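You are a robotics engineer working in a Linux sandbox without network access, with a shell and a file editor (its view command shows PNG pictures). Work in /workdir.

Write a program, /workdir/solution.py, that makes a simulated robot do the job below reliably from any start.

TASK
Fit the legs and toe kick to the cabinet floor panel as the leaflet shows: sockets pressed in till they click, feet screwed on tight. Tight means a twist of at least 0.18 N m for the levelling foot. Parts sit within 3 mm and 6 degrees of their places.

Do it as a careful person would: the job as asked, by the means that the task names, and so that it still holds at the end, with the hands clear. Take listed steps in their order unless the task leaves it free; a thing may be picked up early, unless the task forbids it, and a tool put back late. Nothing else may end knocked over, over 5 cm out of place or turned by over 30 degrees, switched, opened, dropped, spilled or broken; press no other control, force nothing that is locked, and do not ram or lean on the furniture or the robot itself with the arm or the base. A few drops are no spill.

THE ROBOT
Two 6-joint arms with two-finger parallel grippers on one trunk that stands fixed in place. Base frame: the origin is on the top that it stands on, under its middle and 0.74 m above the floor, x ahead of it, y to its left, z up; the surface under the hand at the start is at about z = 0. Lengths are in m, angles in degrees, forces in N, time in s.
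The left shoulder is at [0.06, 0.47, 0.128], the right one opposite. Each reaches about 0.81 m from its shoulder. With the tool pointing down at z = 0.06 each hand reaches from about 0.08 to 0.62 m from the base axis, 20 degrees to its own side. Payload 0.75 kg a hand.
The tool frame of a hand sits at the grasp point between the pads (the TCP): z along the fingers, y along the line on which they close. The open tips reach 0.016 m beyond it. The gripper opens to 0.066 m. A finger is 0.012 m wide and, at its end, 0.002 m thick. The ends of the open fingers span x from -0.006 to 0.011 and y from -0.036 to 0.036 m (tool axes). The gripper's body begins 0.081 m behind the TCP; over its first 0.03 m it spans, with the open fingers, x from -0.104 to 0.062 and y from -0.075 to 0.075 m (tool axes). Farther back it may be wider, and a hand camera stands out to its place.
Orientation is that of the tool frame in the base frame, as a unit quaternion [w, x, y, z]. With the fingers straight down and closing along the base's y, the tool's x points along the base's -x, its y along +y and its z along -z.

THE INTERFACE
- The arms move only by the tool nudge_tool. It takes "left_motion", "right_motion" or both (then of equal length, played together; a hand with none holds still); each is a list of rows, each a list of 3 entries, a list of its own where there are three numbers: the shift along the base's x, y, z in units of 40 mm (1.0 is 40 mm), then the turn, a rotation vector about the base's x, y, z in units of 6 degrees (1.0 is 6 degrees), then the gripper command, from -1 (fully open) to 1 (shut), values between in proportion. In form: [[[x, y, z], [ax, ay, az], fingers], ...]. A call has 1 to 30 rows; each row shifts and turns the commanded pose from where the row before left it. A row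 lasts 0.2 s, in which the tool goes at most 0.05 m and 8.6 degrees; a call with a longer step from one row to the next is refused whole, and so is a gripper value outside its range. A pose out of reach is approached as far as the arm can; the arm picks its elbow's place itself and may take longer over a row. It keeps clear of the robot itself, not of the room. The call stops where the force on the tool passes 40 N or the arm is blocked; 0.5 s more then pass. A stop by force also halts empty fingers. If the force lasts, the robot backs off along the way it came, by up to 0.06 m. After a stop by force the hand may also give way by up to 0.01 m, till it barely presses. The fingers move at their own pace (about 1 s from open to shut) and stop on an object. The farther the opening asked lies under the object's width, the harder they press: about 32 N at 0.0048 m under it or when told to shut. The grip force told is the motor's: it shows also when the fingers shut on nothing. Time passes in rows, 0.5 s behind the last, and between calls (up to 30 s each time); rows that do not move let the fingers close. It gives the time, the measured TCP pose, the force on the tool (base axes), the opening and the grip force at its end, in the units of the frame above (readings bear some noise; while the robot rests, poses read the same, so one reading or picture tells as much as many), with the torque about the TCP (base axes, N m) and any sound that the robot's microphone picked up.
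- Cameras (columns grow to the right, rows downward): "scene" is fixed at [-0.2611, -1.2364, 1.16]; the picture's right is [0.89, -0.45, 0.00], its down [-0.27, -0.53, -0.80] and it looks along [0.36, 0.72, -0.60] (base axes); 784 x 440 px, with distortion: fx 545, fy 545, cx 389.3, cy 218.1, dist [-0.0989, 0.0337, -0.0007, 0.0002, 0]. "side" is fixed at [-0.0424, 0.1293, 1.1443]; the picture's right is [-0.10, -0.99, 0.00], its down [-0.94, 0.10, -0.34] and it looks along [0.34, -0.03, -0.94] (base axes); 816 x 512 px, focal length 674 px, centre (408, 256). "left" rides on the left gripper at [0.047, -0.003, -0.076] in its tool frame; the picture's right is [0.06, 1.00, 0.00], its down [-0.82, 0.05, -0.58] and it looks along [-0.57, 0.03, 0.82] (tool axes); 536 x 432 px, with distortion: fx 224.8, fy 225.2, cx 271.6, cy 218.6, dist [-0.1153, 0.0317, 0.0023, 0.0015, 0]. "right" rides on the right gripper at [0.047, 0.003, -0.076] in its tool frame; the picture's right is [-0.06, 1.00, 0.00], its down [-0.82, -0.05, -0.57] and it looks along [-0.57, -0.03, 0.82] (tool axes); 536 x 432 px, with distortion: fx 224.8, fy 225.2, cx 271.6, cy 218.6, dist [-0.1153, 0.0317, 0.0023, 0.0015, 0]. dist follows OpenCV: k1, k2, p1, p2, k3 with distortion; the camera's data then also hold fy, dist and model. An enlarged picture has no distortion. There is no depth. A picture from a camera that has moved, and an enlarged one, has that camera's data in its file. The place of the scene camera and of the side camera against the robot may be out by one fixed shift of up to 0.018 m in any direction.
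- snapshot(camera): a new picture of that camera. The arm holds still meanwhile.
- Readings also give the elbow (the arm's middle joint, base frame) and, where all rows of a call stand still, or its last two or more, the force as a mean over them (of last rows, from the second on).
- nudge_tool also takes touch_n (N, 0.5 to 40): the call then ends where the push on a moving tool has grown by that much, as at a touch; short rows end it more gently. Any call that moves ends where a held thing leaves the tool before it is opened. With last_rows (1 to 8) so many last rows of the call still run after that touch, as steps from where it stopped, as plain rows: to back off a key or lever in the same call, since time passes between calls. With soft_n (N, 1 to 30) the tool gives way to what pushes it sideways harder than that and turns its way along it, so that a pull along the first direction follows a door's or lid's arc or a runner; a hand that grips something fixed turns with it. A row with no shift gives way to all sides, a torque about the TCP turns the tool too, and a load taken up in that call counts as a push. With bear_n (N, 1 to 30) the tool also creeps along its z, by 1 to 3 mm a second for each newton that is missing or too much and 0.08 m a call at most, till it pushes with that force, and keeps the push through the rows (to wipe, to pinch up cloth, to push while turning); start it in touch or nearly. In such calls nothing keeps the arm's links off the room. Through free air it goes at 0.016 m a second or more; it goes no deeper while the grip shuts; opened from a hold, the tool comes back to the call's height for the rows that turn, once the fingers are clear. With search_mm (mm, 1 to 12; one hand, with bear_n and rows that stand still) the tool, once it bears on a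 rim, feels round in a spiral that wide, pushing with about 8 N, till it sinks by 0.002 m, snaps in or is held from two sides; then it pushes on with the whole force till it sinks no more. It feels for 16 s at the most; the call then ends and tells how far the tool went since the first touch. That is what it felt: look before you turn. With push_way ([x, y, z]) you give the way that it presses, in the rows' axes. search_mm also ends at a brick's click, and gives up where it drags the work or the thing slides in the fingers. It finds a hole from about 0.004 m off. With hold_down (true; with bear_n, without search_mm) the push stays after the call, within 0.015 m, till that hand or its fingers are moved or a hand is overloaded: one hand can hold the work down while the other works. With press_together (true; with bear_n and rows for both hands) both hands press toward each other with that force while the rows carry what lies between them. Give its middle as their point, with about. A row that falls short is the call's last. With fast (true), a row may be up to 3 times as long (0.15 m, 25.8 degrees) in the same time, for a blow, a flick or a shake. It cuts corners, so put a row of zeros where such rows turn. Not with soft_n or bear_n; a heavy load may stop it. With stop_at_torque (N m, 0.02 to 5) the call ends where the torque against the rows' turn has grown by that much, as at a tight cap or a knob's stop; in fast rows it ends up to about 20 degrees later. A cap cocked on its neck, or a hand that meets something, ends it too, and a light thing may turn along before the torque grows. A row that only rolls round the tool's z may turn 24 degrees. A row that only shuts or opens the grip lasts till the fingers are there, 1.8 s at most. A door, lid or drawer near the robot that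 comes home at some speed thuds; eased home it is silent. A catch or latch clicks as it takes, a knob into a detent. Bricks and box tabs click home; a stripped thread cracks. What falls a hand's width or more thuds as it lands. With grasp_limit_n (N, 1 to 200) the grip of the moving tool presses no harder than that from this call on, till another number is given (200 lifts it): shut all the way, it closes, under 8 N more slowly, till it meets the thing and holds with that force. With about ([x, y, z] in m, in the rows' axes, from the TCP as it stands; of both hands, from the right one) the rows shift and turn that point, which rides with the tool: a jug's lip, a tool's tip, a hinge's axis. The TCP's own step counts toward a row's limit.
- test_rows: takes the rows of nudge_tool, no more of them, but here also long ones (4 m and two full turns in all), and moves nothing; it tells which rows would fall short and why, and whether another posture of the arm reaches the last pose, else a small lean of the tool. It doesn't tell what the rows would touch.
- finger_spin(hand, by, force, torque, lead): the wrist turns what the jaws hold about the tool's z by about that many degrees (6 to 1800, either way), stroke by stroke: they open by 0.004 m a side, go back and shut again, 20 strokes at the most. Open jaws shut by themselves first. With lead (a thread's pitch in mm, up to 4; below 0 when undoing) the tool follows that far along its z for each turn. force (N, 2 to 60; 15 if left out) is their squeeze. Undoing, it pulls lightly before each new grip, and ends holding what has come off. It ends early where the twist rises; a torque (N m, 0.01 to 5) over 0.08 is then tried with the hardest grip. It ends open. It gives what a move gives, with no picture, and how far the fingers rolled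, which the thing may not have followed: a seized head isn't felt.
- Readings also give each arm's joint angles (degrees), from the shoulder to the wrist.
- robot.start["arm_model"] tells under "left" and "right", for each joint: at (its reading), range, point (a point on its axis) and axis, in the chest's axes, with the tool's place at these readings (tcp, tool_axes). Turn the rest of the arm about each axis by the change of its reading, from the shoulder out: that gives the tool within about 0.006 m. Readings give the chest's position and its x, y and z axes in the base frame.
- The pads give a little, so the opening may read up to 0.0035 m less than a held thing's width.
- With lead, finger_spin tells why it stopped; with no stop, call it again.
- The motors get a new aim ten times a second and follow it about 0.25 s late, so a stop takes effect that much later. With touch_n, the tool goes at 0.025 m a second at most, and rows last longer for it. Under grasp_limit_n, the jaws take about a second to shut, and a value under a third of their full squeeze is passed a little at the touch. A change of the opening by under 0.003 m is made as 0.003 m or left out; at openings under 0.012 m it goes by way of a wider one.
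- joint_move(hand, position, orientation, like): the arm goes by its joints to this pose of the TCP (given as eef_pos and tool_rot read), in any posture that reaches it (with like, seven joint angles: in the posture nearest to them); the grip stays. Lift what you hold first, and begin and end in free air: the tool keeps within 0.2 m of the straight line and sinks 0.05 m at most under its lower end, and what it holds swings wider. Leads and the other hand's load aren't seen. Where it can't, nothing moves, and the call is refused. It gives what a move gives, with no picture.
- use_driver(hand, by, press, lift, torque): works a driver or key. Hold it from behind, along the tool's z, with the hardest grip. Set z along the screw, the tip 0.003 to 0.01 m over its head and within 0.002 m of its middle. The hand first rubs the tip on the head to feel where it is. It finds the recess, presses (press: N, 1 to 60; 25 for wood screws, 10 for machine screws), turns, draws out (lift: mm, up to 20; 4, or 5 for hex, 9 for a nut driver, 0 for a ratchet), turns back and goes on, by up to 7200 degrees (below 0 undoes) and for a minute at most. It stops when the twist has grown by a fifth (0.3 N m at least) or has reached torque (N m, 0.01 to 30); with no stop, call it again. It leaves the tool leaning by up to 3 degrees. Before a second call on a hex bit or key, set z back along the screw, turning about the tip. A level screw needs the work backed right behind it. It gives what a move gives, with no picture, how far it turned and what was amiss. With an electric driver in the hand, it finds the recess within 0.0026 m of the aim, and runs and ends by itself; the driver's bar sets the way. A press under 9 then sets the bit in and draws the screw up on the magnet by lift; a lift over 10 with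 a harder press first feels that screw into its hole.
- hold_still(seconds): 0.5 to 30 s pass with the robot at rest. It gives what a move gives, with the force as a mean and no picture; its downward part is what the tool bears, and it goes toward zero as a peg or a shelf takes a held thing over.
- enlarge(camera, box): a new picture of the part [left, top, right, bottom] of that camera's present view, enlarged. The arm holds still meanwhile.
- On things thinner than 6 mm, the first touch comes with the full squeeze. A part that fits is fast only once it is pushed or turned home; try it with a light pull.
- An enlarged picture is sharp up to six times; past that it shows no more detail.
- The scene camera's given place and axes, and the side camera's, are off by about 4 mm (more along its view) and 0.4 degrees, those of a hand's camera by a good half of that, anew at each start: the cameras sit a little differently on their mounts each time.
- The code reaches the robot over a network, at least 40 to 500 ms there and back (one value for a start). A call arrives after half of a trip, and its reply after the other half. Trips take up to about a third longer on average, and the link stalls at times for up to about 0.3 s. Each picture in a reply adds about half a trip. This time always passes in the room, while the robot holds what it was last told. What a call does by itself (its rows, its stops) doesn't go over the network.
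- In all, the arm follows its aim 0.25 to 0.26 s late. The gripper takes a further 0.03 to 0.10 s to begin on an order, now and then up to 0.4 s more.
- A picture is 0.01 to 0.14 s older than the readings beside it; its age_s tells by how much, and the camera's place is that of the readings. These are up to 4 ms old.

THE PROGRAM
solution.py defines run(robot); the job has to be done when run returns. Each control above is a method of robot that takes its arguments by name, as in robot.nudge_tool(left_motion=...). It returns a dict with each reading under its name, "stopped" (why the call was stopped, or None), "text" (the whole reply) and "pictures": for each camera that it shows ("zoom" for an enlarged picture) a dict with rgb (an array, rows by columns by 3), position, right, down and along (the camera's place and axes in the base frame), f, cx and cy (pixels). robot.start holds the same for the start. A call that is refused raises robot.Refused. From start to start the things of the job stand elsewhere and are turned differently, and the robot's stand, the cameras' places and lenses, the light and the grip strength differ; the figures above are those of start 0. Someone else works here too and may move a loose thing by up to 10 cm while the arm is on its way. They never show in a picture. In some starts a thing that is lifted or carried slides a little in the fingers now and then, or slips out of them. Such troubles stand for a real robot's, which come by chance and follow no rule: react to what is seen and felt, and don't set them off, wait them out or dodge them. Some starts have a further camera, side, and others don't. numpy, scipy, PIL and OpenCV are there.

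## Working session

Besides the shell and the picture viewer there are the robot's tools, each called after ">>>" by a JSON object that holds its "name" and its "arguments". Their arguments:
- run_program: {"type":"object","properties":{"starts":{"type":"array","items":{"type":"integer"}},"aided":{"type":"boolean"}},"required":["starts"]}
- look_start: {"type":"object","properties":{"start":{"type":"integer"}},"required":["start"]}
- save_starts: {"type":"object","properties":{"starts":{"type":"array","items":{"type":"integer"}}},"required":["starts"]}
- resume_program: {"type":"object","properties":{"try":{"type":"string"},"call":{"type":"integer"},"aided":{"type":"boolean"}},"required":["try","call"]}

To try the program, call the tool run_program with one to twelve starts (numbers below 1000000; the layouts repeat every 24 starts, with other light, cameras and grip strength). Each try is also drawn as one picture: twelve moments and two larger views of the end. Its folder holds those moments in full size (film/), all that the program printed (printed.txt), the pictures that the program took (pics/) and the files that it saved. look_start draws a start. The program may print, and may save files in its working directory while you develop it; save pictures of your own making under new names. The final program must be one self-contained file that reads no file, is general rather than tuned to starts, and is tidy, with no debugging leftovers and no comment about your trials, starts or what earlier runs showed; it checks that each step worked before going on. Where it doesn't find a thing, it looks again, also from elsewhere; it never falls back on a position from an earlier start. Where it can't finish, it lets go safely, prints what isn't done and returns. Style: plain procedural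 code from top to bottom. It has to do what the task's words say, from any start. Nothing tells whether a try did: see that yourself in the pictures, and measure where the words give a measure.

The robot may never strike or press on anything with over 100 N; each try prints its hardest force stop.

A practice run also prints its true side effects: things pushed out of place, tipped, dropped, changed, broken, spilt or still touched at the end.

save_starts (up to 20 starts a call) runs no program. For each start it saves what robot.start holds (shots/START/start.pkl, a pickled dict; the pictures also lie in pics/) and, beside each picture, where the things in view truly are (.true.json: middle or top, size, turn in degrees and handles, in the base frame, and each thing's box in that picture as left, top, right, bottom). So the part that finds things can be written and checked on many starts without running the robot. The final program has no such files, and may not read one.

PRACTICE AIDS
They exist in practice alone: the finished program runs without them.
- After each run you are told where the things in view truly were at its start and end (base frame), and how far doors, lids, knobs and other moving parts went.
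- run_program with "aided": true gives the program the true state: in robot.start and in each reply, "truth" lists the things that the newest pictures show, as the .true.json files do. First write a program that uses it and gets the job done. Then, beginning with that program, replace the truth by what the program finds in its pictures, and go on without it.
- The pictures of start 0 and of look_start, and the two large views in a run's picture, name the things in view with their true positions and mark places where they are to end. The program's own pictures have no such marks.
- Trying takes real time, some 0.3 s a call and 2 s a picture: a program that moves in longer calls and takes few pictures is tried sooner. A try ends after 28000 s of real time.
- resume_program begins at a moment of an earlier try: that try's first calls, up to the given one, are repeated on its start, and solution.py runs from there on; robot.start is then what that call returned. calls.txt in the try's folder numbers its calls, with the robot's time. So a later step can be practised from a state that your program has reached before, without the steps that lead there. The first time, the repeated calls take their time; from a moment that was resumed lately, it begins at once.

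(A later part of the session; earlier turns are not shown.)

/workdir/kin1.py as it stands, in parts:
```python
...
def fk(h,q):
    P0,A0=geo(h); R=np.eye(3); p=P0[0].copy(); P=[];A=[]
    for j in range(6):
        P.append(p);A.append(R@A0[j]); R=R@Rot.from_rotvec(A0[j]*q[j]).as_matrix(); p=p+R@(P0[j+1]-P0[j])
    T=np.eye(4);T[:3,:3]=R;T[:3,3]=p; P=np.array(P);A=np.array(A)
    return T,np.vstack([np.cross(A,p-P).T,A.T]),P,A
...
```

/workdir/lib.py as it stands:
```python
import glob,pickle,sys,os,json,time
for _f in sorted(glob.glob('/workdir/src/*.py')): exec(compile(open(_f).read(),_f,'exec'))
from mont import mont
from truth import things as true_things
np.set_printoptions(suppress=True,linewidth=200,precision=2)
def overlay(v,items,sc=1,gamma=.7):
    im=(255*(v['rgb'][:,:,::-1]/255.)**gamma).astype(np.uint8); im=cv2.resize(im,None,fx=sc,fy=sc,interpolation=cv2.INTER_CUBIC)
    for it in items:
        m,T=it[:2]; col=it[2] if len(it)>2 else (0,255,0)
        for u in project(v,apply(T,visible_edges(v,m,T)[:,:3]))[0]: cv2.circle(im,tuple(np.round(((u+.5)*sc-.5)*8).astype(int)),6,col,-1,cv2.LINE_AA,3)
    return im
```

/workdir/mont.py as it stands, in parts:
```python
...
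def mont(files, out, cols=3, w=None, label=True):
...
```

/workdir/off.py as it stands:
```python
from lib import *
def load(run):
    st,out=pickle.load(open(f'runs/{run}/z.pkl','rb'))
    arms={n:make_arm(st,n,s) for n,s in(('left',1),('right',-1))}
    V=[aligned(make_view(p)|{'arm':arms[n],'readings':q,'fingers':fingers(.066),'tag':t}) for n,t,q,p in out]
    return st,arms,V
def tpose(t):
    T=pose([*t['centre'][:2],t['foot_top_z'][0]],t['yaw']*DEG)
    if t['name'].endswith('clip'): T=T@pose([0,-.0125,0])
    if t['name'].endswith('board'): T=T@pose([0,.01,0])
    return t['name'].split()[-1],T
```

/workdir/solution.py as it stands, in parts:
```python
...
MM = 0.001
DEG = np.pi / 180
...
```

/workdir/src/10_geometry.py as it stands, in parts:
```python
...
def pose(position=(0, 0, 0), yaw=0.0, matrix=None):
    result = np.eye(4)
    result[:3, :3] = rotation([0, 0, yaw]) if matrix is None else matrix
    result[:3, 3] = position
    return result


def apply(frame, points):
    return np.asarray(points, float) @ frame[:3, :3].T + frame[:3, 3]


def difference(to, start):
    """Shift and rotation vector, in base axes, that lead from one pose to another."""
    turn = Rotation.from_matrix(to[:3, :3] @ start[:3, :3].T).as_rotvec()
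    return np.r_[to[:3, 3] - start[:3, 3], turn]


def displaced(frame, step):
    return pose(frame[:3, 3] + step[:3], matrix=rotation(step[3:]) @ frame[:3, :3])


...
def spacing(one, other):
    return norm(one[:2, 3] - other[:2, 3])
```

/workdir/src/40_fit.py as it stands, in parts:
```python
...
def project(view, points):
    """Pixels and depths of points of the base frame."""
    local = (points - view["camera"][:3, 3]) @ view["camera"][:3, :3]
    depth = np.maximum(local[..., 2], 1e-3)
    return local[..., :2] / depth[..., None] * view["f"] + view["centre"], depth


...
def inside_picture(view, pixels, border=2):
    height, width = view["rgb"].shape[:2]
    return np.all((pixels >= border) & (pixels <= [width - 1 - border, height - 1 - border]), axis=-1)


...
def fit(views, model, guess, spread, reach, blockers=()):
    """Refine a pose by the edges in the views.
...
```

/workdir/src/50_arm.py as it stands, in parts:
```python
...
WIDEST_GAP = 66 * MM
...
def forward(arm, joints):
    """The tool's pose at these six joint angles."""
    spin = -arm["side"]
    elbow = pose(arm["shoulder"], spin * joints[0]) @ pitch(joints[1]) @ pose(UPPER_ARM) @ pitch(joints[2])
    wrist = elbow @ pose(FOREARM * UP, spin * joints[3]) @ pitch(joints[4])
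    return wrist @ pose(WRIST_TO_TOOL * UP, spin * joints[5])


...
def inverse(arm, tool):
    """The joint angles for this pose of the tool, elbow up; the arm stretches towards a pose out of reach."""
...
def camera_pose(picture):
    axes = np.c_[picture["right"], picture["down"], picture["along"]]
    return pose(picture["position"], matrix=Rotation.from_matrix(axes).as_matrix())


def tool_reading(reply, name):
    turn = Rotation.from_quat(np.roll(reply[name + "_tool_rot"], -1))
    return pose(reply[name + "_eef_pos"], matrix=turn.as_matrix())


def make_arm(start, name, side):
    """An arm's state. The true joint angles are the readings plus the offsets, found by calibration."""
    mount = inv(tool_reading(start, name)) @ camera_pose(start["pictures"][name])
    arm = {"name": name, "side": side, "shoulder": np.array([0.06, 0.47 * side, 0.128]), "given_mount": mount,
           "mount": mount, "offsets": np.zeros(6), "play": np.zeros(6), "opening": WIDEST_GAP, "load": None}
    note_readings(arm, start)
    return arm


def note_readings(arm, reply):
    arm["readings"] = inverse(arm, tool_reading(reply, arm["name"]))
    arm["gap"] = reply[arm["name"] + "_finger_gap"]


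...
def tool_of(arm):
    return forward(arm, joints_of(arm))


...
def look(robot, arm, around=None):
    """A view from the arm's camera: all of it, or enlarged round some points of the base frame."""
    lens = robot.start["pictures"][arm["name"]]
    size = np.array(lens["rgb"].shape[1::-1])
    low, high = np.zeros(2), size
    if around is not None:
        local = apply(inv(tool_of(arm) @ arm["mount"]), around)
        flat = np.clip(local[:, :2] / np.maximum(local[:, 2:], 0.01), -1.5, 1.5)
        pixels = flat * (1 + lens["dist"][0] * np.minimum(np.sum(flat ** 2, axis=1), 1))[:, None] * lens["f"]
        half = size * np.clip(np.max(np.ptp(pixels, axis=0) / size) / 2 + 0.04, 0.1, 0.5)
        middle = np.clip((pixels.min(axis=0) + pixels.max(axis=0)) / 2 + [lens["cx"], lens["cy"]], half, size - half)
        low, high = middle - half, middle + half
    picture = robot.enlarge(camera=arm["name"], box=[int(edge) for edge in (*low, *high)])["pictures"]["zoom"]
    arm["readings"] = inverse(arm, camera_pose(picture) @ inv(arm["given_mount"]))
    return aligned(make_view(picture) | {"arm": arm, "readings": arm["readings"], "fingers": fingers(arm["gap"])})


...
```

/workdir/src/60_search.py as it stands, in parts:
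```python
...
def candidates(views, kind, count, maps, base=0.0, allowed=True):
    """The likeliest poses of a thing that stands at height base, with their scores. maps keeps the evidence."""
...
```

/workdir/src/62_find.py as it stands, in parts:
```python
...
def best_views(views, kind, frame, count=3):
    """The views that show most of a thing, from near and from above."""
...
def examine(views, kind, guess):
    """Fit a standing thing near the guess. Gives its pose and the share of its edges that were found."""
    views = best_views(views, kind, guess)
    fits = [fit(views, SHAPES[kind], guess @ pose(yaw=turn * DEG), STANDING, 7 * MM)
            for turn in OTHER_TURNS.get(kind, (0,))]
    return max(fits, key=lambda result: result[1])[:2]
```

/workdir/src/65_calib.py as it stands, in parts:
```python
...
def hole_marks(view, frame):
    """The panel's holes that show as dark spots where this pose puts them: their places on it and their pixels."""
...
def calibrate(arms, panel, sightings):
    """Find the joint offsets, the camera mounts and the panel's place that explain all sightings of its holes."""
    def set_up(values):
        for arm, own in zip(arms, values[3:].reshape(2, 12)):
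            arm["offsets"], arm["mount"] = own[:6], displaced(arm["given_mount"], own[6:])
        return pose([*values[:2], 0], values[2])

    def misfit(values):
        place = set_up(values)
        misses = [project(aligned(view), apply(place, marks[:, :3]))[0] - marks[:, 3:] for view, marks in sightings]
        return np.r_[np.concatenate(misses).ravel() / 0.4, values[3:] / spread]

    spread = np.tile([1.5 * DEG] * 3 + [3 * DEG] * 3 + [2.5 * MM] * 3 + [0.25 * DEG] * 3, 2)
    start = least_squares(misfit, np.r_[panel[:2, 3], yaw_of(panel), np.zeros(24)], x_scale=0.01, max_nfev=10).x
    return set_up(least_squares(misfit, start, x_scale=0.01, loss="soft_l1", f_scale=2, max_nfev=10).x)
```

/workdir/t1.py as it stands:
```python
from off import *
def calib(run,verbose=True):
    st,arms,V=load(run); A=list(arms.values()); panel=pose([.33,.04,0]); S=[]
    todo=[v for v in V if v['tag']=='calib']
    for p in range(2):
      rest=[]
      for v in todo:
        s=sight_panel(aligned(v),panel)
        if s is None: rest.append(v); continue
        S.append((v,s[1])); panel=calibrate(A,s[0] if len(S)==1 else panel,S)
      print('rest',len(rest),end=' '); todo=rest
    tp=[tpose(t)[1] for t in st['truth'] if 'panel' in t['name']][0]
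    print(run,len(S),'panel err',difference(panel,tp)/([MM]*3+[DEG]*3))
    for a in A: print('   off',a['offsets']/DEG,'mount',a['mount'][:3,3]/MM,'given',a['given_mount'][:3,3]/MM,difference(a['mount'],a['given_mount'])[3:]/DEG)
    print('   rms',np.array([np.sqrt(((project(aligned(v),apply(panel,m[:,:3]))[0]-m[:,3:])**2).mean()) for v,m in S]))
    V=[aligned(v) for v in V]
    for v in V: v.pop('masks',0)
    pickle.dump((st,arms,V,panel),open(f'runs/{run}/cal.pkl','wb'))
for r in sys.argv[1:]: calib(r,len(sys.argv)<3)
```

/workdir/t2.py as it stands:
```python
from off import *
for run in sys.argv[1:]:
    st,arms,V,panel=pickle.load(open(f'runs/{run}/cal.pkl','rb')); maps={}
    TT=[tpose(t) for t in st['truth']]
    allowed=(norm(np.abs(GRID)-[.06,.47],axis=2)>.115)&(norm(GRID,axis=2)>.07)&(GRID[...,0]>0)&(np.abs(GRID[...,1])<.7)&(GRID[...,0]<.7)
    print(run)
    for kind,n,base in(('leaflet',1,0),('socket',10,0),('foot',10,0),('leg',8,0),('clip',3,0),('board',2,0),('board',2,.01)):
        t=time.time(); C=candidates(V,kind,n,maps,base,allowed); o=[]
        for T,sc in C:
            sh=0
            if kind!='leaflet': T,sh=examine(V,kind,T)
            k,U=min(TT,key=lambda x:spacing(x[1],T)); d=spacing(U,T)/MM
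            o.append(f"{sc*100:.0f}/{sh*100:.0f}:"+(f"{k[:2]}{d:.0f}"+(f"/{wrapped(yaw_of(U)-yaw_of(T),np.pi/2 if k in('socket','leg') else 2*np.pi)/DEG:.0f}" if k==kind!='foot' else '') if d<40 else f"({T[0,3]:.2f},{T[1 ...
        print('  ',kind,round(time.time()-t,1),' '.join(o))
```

```bash
cd /workdir && cat > t3.py <<'E'
from off import *
D={}
for s in (9,2,4,12,14,21):
    st,arms,V,panel=pickle.load(open(f'runs/010_start{s}/cal.pkl','rb')); TT=[tpose(t) for t in st['truth']]; tp=[T for k,T in TT if k=='panel'][0]
    out=[]
    for v in V:
        M=[]
        f,sh,_=fit([v],SHAPES['panel'],panel,[.01]*3+[.03]*3,.008); m=hole_marks(v,f) if sh>.7 else None
        for i,(k,T) in enumerate(TT):
            if k not in('foot','socket','clip'): continue
            u,d=project(v,T[:3,3]+[0,0,.02]); 
            if not inside_picture(v,u,30) or u[1]>150 or d>.5: continue
            best=max([fit([v],SHAPES[k],pose([dx,dy,0])@panel@inv(tp)@T,[.01,.01,.0005,.002,.002,.05],.007) for dx in(-.012,0,.012) for dy in(-.012,0,.012)],key=lambda r:r[1])
            if best[1]>.6: M.append((i,project(v,apply(best[0],[0,0,.02]))[0],(best[0][:2,3]-T[:2,3])/MM))
        out.append((v['arm']['name'],v['readings'],v['f'],v['centre'],m,M))
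        if s in(12,): print(v['arm']['name'],v['tag'],(v['readings']/DEG).round(),m is not None,[(i,*e.round().astype(int).tolist()) for i,_,e in M])
    D[s]=({n:(a['given_mount'],a['side'],a['shoulder']) for n,a in arms.items()},TT,out)
pickle.dump(D,open('t3.pkl','wb'))
E
python3 t3.py
cat > t4.py <<'E'
from off import *
D=pickle.load(open('t3.pkl','rb'))
import kin1
def grav(h,q):
    T,J,P,Ax=kin1.fk(h,q)
    pts=[(1,(P[1]+P[2])/2,.8),(2,(P[2]+P[3])/2,.5),(3,(P[3]+P[4])/2,.4),(4,(P[4]+P[5])/2,.2),(5,P[5]+.02*T[:3,2]-.02*T[:3,0],.7)]
    return np.array([sum(np.cross(c-P[j],[0,0,-9.81*m])@Ax[j] for k,c,m in pts if k>=j) for j in range(6)])
modes=sys.argv[1:]
for s,(A,TT,out) in D.items():
  tp=[T for k,T in TT if k=='panel'][0]
  for h in A:
    O=[o for o in out if o[0]==h]; G=[grav(h,o[1]) for o in O]; arm={'side':A[h][1],'shoulder':A[h][2]}
    Q=np.array([o[1] for o in O]); S=np.sign(np.diff(Q,axis=0,prepend=Q[:1]))
    def res(x,pri=True):
        R=[]
        P=pose([x[12],x[13],0])@tp@pose(yaw=x[14])
        for o,g,sg in zip(O,G,S):
            q=o[1]+x[:6]
            if 'flex' in modes: q=q+x[15:21]*g
            if 'lash' in modes: q=q+x[21:27]*sg
            if 'gain' in modes: q=q+x[27:33]*(o[1]-Q.mean(0))
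            if 'glash' in modes: q=q+x[39:45]*np.tanh(g/.03)
            C=forward(arm,q)@displaced(A[h][0],x[6:12])
            if 'base' in modes: C=pose(arm['shoulder'])@displaced(np.eye(4),x[33:39])@pose(-arm['shoulder'])@C
            v={'camera':C,'f':o[2],'centre':o[3]}
            if o[4] is not None: R.append((project(v,apply(P,o[4][:,:3]))[0]-o[4][:,3:]).ravel()/.3)
            for i,u,_ in o[5]: R.append((project(v,apply(TT[i][1],[0,0,.02]))[0]-u)/.4)
        R=np.concatenate(R)
        if not pri: return R
        return np.r_[R,x[:6]/.05,x[6:9]/.0025,x[9:12]/.005,x[12:14]/.0004,x[14]/.006,x[15:21]/[.02,.01,.01,.1,.1,.1],x[21:27]/.005,x[27:33]/.02,x[33:36]/.005,x[36:39]/.01,x[39:45]/.01]
    o=least_squares(res,np.zeros(45),x_scale=.01,max_nfev=8); o=least_squares(res,o.x,x_scale=.01,loss='soft_l1',max_nfev=8); x=o.x; r=res(x,False)
    print(s,h[0],len(r),'mad %.2f rms %.2f'%(np.median(abs(r)),np.sqrt((r**2).mean())),x[:6]/DEG,*[f'{m} {x[a:b]/u}' for m,a,b,u in(('flex',15,21,DEG),('lash',21,27,DEG),('gain',27,33,.01),('base',33,39,[MM]*3+[DEG]*3),('glash',39,45,DEG)) if m in modes])
E
for m in none flex lash gain base; do echo == $m; python3 t4.py $m; done
```

```text
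left survey [-30. -16.  97.   0.  99.   0.] False [(6, -6, 4), (12, -6, 3), (14, -7, 1)]
left survey [  5. -16.  97.  -0. 100.   0.] True [(10, -6, 1)]
left survey [ 40. -16.  97.   0.  99.   0.] True [(5, -6, 0), (10, -7, 1)]
left survey [ 75. -16.  97.   0.  99.  -0.] True [(8, -6, 0), (10, -7, 1), (12, -9, 2)]
left survey [ 80.  19.  56.  -0. 106.  -0.] True []
left survey [ 58.  18.  54.   0. 107.  -0.] True [(6, -8, 3)]
left survey [40. 18. 58. -0. 86. -0.] True [(6, -7, 2), (13, -3, 0)]
left survey [ 8. 17. 60.  0. 85. -0.] False []
left survey [-22.  17.  59.   0.  86.  -0.] False []
left calib [ 25. -31. 112.  27.  70. -21.] True [(6, -8, 3)]
left calib [ 56. -22. 136. -15.  22.  79.] True []
left calib [ 83.  16.  83. -39.  81. 119.] True []
left calib [53. 28. 62.  0. 81.  1.] True []
left calib [ 72.  26.  58. -21.  92. -41.] True []
left calib [  36.    5.   78.   20.   82. -106.] True [(10, -8, -1), (15, -4, 5)]
right survey [-30. -16.  97.  -0.  99.   0.] False [(9, -4, 0)]
right survey [  4. -16.  97.   0.  99.  -1.] False [(13, -5, 0)]
right survey [ 40. -16.  97.  -0.  98.  -0.] False [(9, -3, 2), (11, -2, 0)]
right survey [ 75. -16.  97.  -0.  99.   0.] True [(9, -4, 4), (11, -3, 1)]
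right survey [ 80.  19.  54.  -0. 107.  -0.] True []
right survey [ 58.  19.  54.  -0. 107.  -0.] True [(13, -3, 1)]
right survey [40. 18. 58.  0. 86. -0.] True []
right survey [ 8. 17. 58.  0. 86. -0.] False [(15, -4, 2)]
right survey [-22.  18.  58.  -0.  86.  -0.] False []
right calib [ 28. -35. 118.  33.  63. -27.] True [(5, -8, 1), (8, -7, -4)]
right calib [ 60. -24. 142. -18.   7.  82.] True [(13, -3, 1)]
right calib [ 89.   7.  98. -48.  63. 130.] True [(6, -12, -3)]
right calib [58. 13. 89.  1. 47.  1.] True []
right calib [ 78.  14.  79. -28.  68. -31.] True []
right calib [  41.   -2.   92.   23.   64. -110.] True [(6, -8, 3), (13, -3, 1)]
== none
9 l 252 mad 0.43 rms 3.12 [-0.84 -0.3  -0.18  3.85 -1.61  3.65]
9 r 190 mad 0.46 rms 4.17 [ 0.8  -0.15  0.01  0.96 -3.59  0.96]
2 l 292 mad 0.34 rms 0.96 [-0.54  0.12 -0.09  0.77  0.39  1.77]
2 r 290 mad 0.40 rms 1.74 [-1.02 -0.09 -0.37  3.48 -0.45  0.52]
4 l 266 mad 0.50 rms 1.00 [-1.11 -0.19 -0.11  2.94  0.72 -1.35]
4 r 284 mad 0.52 rms 0.95 [-0.76 -0.09 -0.34  2.03  0.97  0.49]
12 l 294 mad 0.42 rms 2.80 [-0.8  -0.1  -0.05  0.81  1.81 -1.19]
12 r 270 mad 0.50 rms 1.32 [ 0.22  0.28  0.04 -1.15  0.26 -0.25]
14 l 268 mad 0.36 rms 0.58 [ 0.38  0.32 -0.29 -1.15  0.58 -0.1 ]
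14 r 278 mad 0.40 rms 1.33 [-0.99 -0.28  0.05  2.18  1.24  0.59]
21 l 270 mad 0.56 rms 4.34 [ 0.25 -0.03 -0.05  2.39 -3.36 -1.43]
21 r 278 mad 0.32 rms 0.49 [ 0.07 -0.08  0.06 -0.45  0.11  1.21]
== flex
9 l 252 mad 0.45 rms 3.01 [-0.86 -0.54  0.43  3.84 -1.69  3.65] flex [ 0.    0.01 -0.1   0.07  0.13  0.39]
9 r 190 mad 0.64 rms 3.57 [ 0.72 -0.96  0.89  0.95 -3.67  1.19] flex [ 0.    0.07 -0.05  0.13 -0.18 -1.04]
2 l 292 mad 0.35 rms 0.89 [-0.56  0.48 -0.02  0.78  0.46  1.76] flex [ 0.   -0.02 -0.06 -0.11 -0.07 -0.57]
2 r 290 mad 0.40 rms 1.55 [-0.98 -0.16 -0.35  3.44 -0.53  0.53] flex [-0.    0.01  0.05 -0.06 -0.37 -0.07]
4 l 266 mad 0.38 rms 0.88 [-1.04 -0.6   0.79  2.89  0.61 -1.33] flex [-0.    0.03 -0.14  0.05  0.07  0.34]
4 r 284 mad 0.47 rms 0.90 [-0.76 -0.05 -1.07  2.03  0.97  0.5 ] flex [-0.    0.01  0.18 -0.09 -0.36  0.73]
12 l 294 mad 0.42 rms 2.46 [-0.78  0.6  -0.96  0.82  1.92 -1.22] flex [-0.   -0.03  0.12 -0.38 -0.32  0.59]
12 r 270 mad 0.58 rms 1.12 [ 0.22  1.   -0.62 -1.14  0.45 -0.26] flex [-0.   -0.04  0.05 -0.22 -0.24 -0.61]
14 l 268 mad 0.29 rms 0.52 [ 0.4   0.41  0.16 -1.16  0.64 -0.12] flex [ 0.   -0.02 -0.12  0.11  0.11  1.13]
14 r 278 mad 0.33 rms 1.28 [-0.98 -0.28 -0.16  2.18  1.2   0.61] flex [ 0.    0.02  0.06 -0.19 -0.19  0.43]
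21 l 270 mad 0.75 rms 3.68 [ 0.28 -0.48  0.47  2.31 -3.43 -1.39] flex [ 0.    0.04 -0.01 -0.07 -0.38  1.39]
21 r 278 mad 0.32 rms 0.49 [ 0.07  0.01  0.03 -0.45  0.13  1.21] flex [-0.   -0.01 -0.   -0.02 -0.01 -0.07]
== lash
9 l 252 mad 0.45 rms 2.99 [-0.89 -0.35 -0.15  3.9  -1.6   3.67] lash [ 0.03 -0.01  0.    0.01 -0.02 -0.01]
9 r 190 mad 0.53 rms 3.75 [ 0.79 -0.08  0.21  0.86 -3.56  1.23] lash [-0.01  0.05 -0.02 -0.03  0.11 -0.05]
2 l 292 mad 0.34 rms 0.80 [-0.51  0.2  -0.12  0.72  0.39  1.72] lash [-0.01  0.03 -0.    0.02  0.03  0.03]
2 r 290 mad 0.48 rms 1.62 [-1.   -0.1  -0.35  3.47 -0.44  0.54] lash [ 0.   -0.01  0.02 -0.01  0.04 -0.05]
4 l 266 mad 0.52 rms 0.94 [-1.11 -0.27 -0.03  2.96  0.71 -1.32] lash [ 0.02 -0.04 -0.02 -0.01  0.01  0.03]
4 r 284 mad 0.42 rms 0.85 [-0.73 -0.12 -0.3   1.97  0.96  0.47] lash [-0.01  0.01  0.02 -0.02  0.04  0.01]
12 l 294 mad 0.43 rms 2.76 [-0.8  -0.06 -0.07  0.78  1.81 -1.2 ] lash [-0.01  0.01 -0.    0.    0.01  0.02]
12 r 270 mad 0.49 rms 1.20 [ 0.27  0.54 -0.15 -1.21  0.33 -0.31] lash [-0.01 -0.01  0.    0.04  0.05 -0.08]
14 l 268 mad 0.36 rms 0.55 [ 0.38  0.31 -0.28 -1.15  0.57 -0.11] lash [-0.01 -0.    0.   -0.01  0.    0.  ]
14 r 278 mad 0.41 rms 1.20 [-0.95 -0.33  0.15  2.1   1.21  0.56] lash [ 0.01  0.03 -0.03  0.01  0.   -0.02]
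21 l 270 mad 0.75 rms 3.65 [ 0.36 -0.17  0.25  2.27 -3.37 -1.44] lash [ 0.06 -0.   -0.04 -0.    0.07  0.05]
21 r 278 mad 0.31 rms 0.48 [ 0.07 -0.11  0.08 -0.46  0.11  1.21] lash [ 0.    0.01 -0.01 -0.01 -0.01 -0.01]
== gain
9 l 252 mad 0.53 rms 1.61 [-1.   -1.49  0.68  3.82 -1.2   3.63] gain [ 1.32  1.46  0.25 -0.55 -0.18  0.13]
9 r 190 mad 0.50 rms 2.37 [ 0.55 -1.88  1.31  0.93 -3.25  1.26] gain [ 1.44  2.37  0.37 -0.86 -0.47  0.13]
2 l 292 mad 0.33 rms 0.84 [-0.54  0.29 -0.3   0.77  0.45  1.77] gain [-0.08  0.16  0.26  0.06  0.15 -0.01]
2 r 290 mad 0.53 rms 1.06 [-1.06 -0.72 -0.11  3.46 -0.16  0.53] gain [ 0.67  0.34 -0.07 -0.47 -0.24 -0.1 ]
4 l 266 mad 0.38 rms 0.67 [-1.08 -0.6   0.14  2.91  0.83 -1.33] gain [ 0.44  0.43 -0.08 -0.21 -0.22  0.02]
4 r 284 mad 0.47 rms 0.83 [-0.8  -0.33 -0.12  2.04  0.97  0.49] gain [ 0.22  0.   -0.14 -0.18 -0.07  0.01]
12 l 294 mad 0.47 rms 1.76 [-0.73  0.98 -0.71  0.84  1.57 -1.22] gain [-0.9  -1.01  0.01  0.75  0.59 -0.04]
12 r 270 mad 0.51 rms 0.98 [ 0.23  0.84 -0.39 -1.14  0.29 -0.3 ] gain [-0.33 -0.36  0.15  0.29  0.36 -0.09]
14 l 268 mad 0.29 rms 0.52 [ 0.4   0.31 -0.28 -1.16  0.59 -0.11] gain [ 0.01  0.02  0.08 -0.17  0.16  0.  ]
14 r 278 mad 0.35 rms 1.29 [-1.   -0.41  0.22  2.17  1.19  0.61] gain [ 0.1   0.39  0.05  0.11 -0.02  0.02]
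21 l 270 mad 0.80 rms 3.04 [ 0.11 -1.32  1.09  2.31 -3.27 -1.37] gain [ 0.95  1.59  0.22 -0.49 -0.1   0.22]
21 r 278 mad 0.27 rms 0.46 [ 0.07 -0.05 -0.05 -0.45  0.19  1.21] gain [-0.01 -0.03  0.   -0.04 -0.1  -0.09]
== base
9 l 252 mad 0.31 rms 0.50 [-1.05 -0.03 -0.39  3.81 -1.56  3.64] base [-7.44  5.79 -0.6  -0.26  0.23  0.04]
9 r 190 mad 0.35 rms 0.63 [-0.25  0.24 -0.08  0.88 -3.75  0.92] base [-13.71  -1.55   1.86   0.23   0.12  -0.01]
2 l 292 mad 0.26 rms 0.44 [-0.24  0.26  0.01  0.81  0.34  1.81] base [ 2.96  1.1  -0.03 -0.09 -0.23  0.01]
2 r 290 mad 0.33 rms 0.80 [-0.98  0.07 -0.38  3.45 -0.61  0.55] base [-2.79 -2.94  0.78  0.26  0.16 -0.04]
4 l 266 mad 0.22 rms 0.47 [-0.92 -0.05 -0.37  2.9   0.78 -1.37] base [-0.44  2.81  0.39 -0.08  0.27  0.04]
4 r 284 mad 0.35 rms 0.53 [-0.63 -0.13 -0.42  2.01  1.    0.51] base [ 0.67 -2.08  0.05  0.14  0.36 -0.02]
12 l 294 mad 0.26 rms 0.46 [-0.26  0.24  0.02  0.8   1.72 -1.17] base [ 7.51  0.43  0.09 -0.3  -0.16  0.01]
12 r 270 mad 0.24 rms 0.58 [ 0.34  0.15  0.27 -1.12  0.17 -0.24] base [ 1.77  1.14  0.53 -0.2  -0.38  0.01]
14 l 268 mad 0.35 rms 0.54 [ 0.35  0.19 -0.26 -1.16  0.55 -0.09] base [-0.41 -0.27  1.02  0.18  0.11 -0.01]
14 r 278 mad 0.29 rms 0.67 [-0.54 -0.05 -0.02  2.19  1.25  0.62] base [ 4.02 -3.31  1.32  0.09  0.12 -0.02]
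21 l 270 mad 0.51 rms 1.86 [-0.69 -0.03 -0.07  2.33 -3.44 -1.44] base [-14.83   1.07   1.94   0.15   0.06   0.03]
21 r 278 mad 0.32 rms 0.42 [ 0.09 -0.08  0.04 -0.47  0.12  1.22] base [ 0.32 -0.06  0.57  0.03  0.14  0.  ]
```

```bash
cd /workdir && python3 - <<'E'
s=open('src/50_arm.py').read()
s=s.replace('''    arm = {"name": name, "side": side, "shoulder": np.array([0.06, 0.47 * side, 0.128]), "given_mount": mount,
           "mount": mount, "offsets": np.zeros(6), "play": np.zeros(6), "opening": WIDEST_GAP, "load": None}''','''    shoulder = np.array([0.06, 0.47 * side, 0.128])
    arm = {"name": name, "side": side, "given_shoulder": shoulder, "shoulder": shoulder, "given_mount": mount,
           "mount": mount, "offsets": np.zeros(6), "play": np.zeros(6), "opening": WIDEST_GAP, "load": None}''')
s=s.replace('''def note_readings(arm, reply):
    arm["readings"] = inverse(arm, tool_reading(reply, arm["name"]))
''','''def note_pose(arm, tool_as_read):
    arm["readings"] = inverse(arm | {"shoulder": arm["given_shoulder"]}, tool_as_read)


def note_readings(arm, reply):
    note_pose(arm, tool_reading(reply, arm["name"]))
''')
s=s.replace('''    arm["readings"] = inverse(arm, camera_pose(picture) @ inv(arm["given_mount"]))''','''    note_pose(arm, camera_pose(picture) @ inv(arm["given_mount"]))''')
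open('src/50_arm.py','w').write(s)
s=open('src/65_calib.py').read()
s=s.replace('''values[3:].reshape(2, 12)):
            arm["offsets"], arm["mount"] = own[:6], displaced(arm["given_mount"], own[6:])''','''values[3:].reshape(2, 15)):
            arm.update(offsets=own[:6], shoulder=arm["given_shoulder"] + own[6:9],
                       mount=displaced(arm["given_mount"], own[9:]))''')
s=s.replace("[1.5 * DEG] * 3 + [3 * DEG] * 3 + [2.5 * MM] * 3","[0.6 * DEG] * 3 + [3 * DEG] * 3 + [8 * MM, 8 * MM, 1.5 * MM] + [2.5 * MM] * 3").replace("np.zeros(24)","np.zeros(30)")
open('src/65_calib.py','w').write(s)
s=open('t1.py').read()
s=s.replace("a['offsets']/DEG,","a['offsets']/DEG,'shift',(a['shoulder']-a['given_shoulder'])/MM,'tcp0',(tool_of(a)[:3,3]-st[a['name']+'_eef_pos'])/MM,").replace(",'given',a['given_mount'][:3,3]/MM,difference(a['mount'],a['given_mount'])[3:]/DEG","")
open('t1.py','w').write(s)
E
python3 t1.py 010_start{9,2,4,12,14,21}; python3 t2.py 010_start{9,2,4,12,14,21} | grep -v leaflet
```

```text
rest 4 rest 0 010_start9 12 panel err [ 8.05 -2.67  0.    0.    0.   -0.16]
   off [-0.68 -0.11 -0.3   3.83 -1.55  4.03] shift [4.91 3.72 0.22] tcp0 [ 2.34 -6.03  2.98] mount [ 46.12  -4.94 -75.59]
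   off [-0.16  0.02  0.03  0.89 -3.74  1.26] shift [-4.91 -3.72  1.83] tcp0 [1.92 7.53 1.76] mount [ 47.62  -0.66 -74.8 ]
   rms [0.11 0.19 0.11 0.15 0.2  0.14 0.13 0.16 0.1  0.1  0.12 0.25]
rest 3 rest 0 010_start2 12 panel err [1.83 2.74 0.   0.   0.   0.47]
   off [-0.82  0.13 -0.    0.81  0.39  1.58] shift [0.22 1.49 0.29] tcp0 [ 3.07  4.94 -0.78] mount [ 47.82  -2.9  -74.97]
   off [-0.78 -0.32  0.04  3.48 -0.97  0.48] shift [-0.22 -1.49  1.78] tcp0 [-2.83  5.68  3.51] mount [ 47.36   2.99 -76.98]
   rms [0.17 0.19 0.13 0.15 0.22 0.2  0.55 0.15 0.25 0.09 0.15 0.16]
rest 1 rest 0 010_start4 12 panel err [-2.24 -0.14  0.    0.    0.   -0.02]
   off [-0.53 -0.2  -0.1   2.95  0.63 -1.19] shift [0.76 3.68 0.44] tcp0 [-4.77  3.51  2.97] mount [ 47.63  -4.61 -77.69]
   off [-0.44 -0.02 -0.31  2.07  0.84  1.08] shift [-0.76 -3.68  0.94] tcp0 [-5.25 -1.52  2.82] mount [ 47.89   2.59 -77.38]
   rms [0.29 0.17 0.12 0.11 0.13 0.13 0.24 0.21 0.22 0.22 0.13 0.13]
rest 0 rest 0 010_start12 12 panel err [-3.36 -1.28  0.    0.    0.    0.43]
   off [-0.37 -0.17  0.15  0.82  1.69 -1.25] shift [ 3.76 -1.69  0.62] tcp0 [-0.23  3.54  1.45] mount [ 48.72  -3.74 -72.89]
   off [-0.01  0.24  0.13 -1.11  0.25 -0.72] shift [-3.76  1.69  0.05] tcp0 [-4.83 -2.25 -1.98] mount [ 43.74   3.97 -72.9 ]
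   rms [0.14 0.17 0.11 0.11 0.11 0.16 0.1  0.26 0.21 0.14 0.2  0.17]
rest 0 rest 0 010_start14 12 panel err [-0.67  2.73  0.    0.    0.   -0.19]
   off [ 0.02  0.25 -0.17 -1.2   0.42 -0.38] shift [-4.21  1.65  0.4 ] tcp0 [-1.46  4.55 -0.23] mount [ 46.17  -4.37 -74.06]
   off [-0.37 -0.08  0.01  2.17  1.19  0.86] shift [ 4.21 -1.65  2.17] tcp0 [-0.08  3.74  2.85] mount [ 45.25   0.09 -70.7 ]
   rms [0.08 0.17 0.21 0.14 0.17 0.1  0.13 0.46 0.14 0.17 0.16 0.16]
rest 3 rest 0 010_start21 12 panel err [ 7.68 -3.12  0.    0.    0.   -0.6 ]
   off [-0.26 -0.46  0.48  2.38 -3.73 -1.67] shift [-3.2   0.25  1.63] tcp0 [ -1.4  -12.33   3.98] mount [ 46.54  -2.05 -73.08]
   off [-0.61 -0.02  0.13 -0.44  0.04  1.12] shift [ 3.2  -0.25  0.95] tcp0 [ 4.79 -5.84  0.46] mount [ 49.86   3.9  -77.74]
   rms [0.47 0.22 0.25 0.08 0.09 0.16 0.1  0.19 0.14 0.25 1.12 0.38]
010_start9
   socket 1.2 99/48:fo8 99/40:fo9 98/43:fo10 98/94:so11/-0 97/32:so7/20 96/70:so11/0 96/41:fo10 96/39:so16/1 78/18:le38 70/11:le18
   foot 0.2 99/85:fo9 99/81:fo8 98/78:fo10 98/87:so11 97/37:so8 96/33:so8 96/87:fo9 96/63:so11 78/17:(0.21,-0.43) 70/25:le10
   leg 1.2 87/24:fo1 87/62:le8/3 86/71:le9/-2 86/56:le9/2 85/11:fo8 84/62:le7/-23 84/73:so14 80/23:fo5
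   clip 0.1 96/58:cl11/1 93/56:cl11/0 81/12:cl39/-124
   board 0.8 69/47:bo29/1 69/58:(0.52,0.11)
   board 0.7 69/28:(0.32,-0.70) 68/30:(0.27,-0.70)
010_start2
   socket 1.1 99/43:fo5 99/42:fo5 98/46:fo3 97/22:fo9 97/77:so3/-1 96/75:so3/-0 94/79:so2/-1 94/53:so4/-0 78/17:le1 73/16:le9
   foot 0.2 99/88:fo5 99/81:fo5 98/91:fo4 97/30:fo9 97/58:so2 96/60:so3 94/63:so2 94/34:so10 78/27:le6 73/14:le15
   leg 1.1 96/69:le5/-0 93/69:le4/-2 91/23:fo4 89/71:le5/3 87/39:le11/-9 86/10:fo1 82/22:so10 80/9:(0.45,0.66)
   clip 0.2 97/72:cl5/-1 94/65:cl6/-0 80/13:(0.51,0.16)
   board 0.8 83/73:bo5/-0 74/57:(0.36,0.45)
   board 0.8 72/40:bo24/-0 68/35:(0.33,0.44)
010_start4
   socket 1.1 99/33:fo3 99/44:fo1 98/37:fo2 97/39:fo1 95/40:so3/-13 94/79:so1/1 92/72:so2/-0 91/31:so8/16 72/16:le11 71/13:(0.04,0.34)
   foot 0.2 99/67:fo3 99/77:fo2 98/67:fo2 97/58:fo2 95/29:so9 94/39:so5 92/56:so2 91/34:so10 72/19:le11 71/21:(0.04,0.34)
   leg 1.1 94/37:le2/-21 91/42:le5/5 90/68:le3/2 90/11:fo6 84/42:le5/14 83/17:fo8 81/18:fo11 80/11:(0.47,0.65)
   clip 0.2 95/63:cl1/1 95/77:cl1/-0 80/13:cl39/-124
   board 0.7 71/28:(0.28,-0.70) 68/31:(0.25,-0.70)
   board 0.7 83/85:bo2/0 78/61:(0.43,0.38)
010_start12
   socket 1.1 99/40:fo4 99/39:fo6 99/30:fo9 97/33:so12/-3 97/38:so8/-16 95/84:so3/0 94/85:so4/0 93/14:fo4 84/20:(0.45,-0.67) 79/15:le16
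   foot 0.2 99/81:fo4 99/84:fo6 99/64:fo7 97/41:so16 97/36:so9 95/79:so4 94/67:so4 93/82:fo3 84/24:(0.44,-0.67) 79/13:le10
   leg 1.0 94/56:le5/-1 92/56:le5/-5 91/62:le3/-1 89/58:le3/2 86/17:fo10 85/36:so16 80/10:fo3 79/13:fo9
   clip 0.1 98/78:cl4/0 95/80:cl3/0 80/13:cl36/-123
   board 0.7 68/27:(0.40,-0.64) 68/25:(0.36,-0.62)
   board 0.7 75/77:bo4/-0 74/51:(0.43,0.48)
010_start14
   socket 1.0 100/27:fo7 99/26:fo6 99/43:fo2 98/28:fo8 97/45:so10/-2 96/85:so4/1 94/78:so4/-1 93/29:so9/25 81/23:(0.46,-0.67) 76/18:le2
   foot 0.2 100/80:fo2 99/92:fo2 99/82:fo2 98/84:fo2 97/77:so5 96/75:so4 94/61:so3 93/32:so9 81/28:(0.45,-0.67) 76/18:le4
   leg 1.0 93/67:le2/0 92/69:le1/1 90/71:le1/-3 90/69:le3/2 88/16:fo4 85/36:so8 81/17:fo4 81/28:so13
   clip 0.1 95/67:cl4/0 84/46:cl4/-0 78/13:cl33/112
   board 0.6 67/59:bo19/180 65/26:(0.36,-0.62)
   board 0.6 78/68:bo5/180 74/52:(0.43,0.48)
010_start21
   socket 1.0 99/40:fo3 99/44:fo5 98/40:fo6 98/42:fo5 95/69:so9/1 95/71:so9/0 94/69:so9/0 89/16:so23/-21 70/14:(0.15,0.39) 70/16:(0.11,0.35)
   foot 0.2 99/97:fo3 99/89:fo5 98/83:fo5 98/80:fo5 95/50:so9 95/55:so10 94/46:so7 89/20:so23 70/18:(0.15,0.39) 70/21:(0.10,0.35)
   leg 0.9 97/66:le3/1 94/66:le5/-1 92/16:fo8 90/71:le8/2 87/28:so26 85/49:le5/-16 84/11:fo4 79/6:(0.49,0.65)
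   clip 0.1 94/74:cl12/0 91/63:cl10/0 78/10:(0.18,0.28)
   board 0.6 67/77:bo31/1 66/29:(0.29,-0.70)
   board 0.6 78/79:bo11/1 73/56:(0.44,0.38)
```

```bash
cd /workdir && python3 - <<'E'
from off import *
L=[]
def crop(v,m,T,r=.06,sc=None):
    u,d=project(v,T[:3,3]+[0,0,.02]); h=int(r*v['f']/d)+4; sc=130/h; im=overlay(v,[(m,T)],sc); im=np.pad(im,((400,400),(400,400),(0,0))); c=(u*sc).astype(int)+400
    return im[c[1]-130:c[1]+130,c[0]-130:c[0]+130]
for run in ('010_start4','010_start12','010_start14'):
    st,arms,V,panel=pickle.load(open(f'runs/{run}/cal.pkl','rb')); maps={}; TT=[tpose(t) for t in st['truth']]
    for T,sc in candidates(V,'socket',8,maps):
        k,U=min(TT,key=lambda x:spacing(x[1],T)); F,sh=examine(V,'socket',T)
        if k=='socket' and sh<.5:
            W=best_views(V,'socket',T); print(run,(T[:2,3]-U[:2,3])/MM,(F[:3,3]-U[:3,3])/MM,len(W))
            L+=[crop(v,SHAPES['socket'],F) for v in W]+[np.zeros((260,260,3),np.uint8)]*(3-len(W))
mont(L,'v/a.png',6)
E
```

```text
010_start4 [ 7. -1.] [ 3.16 -0.69 -2.29] 3
010_start4 [-8. -2.] [-6.94 -3.15  0.71] 3
010_start12 [ -9. -10.] [-7.7  -9.51 -0.64] 2
010_start12 [-10.   2.] [-7.89  1.34 -0.36] 3
010_start14 [-1.  8.] [-1.18 10.33 -0.8 ] 2
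010_start14 [ 9. -2.] [ 8.24 -3.12 -0.12] 3
```

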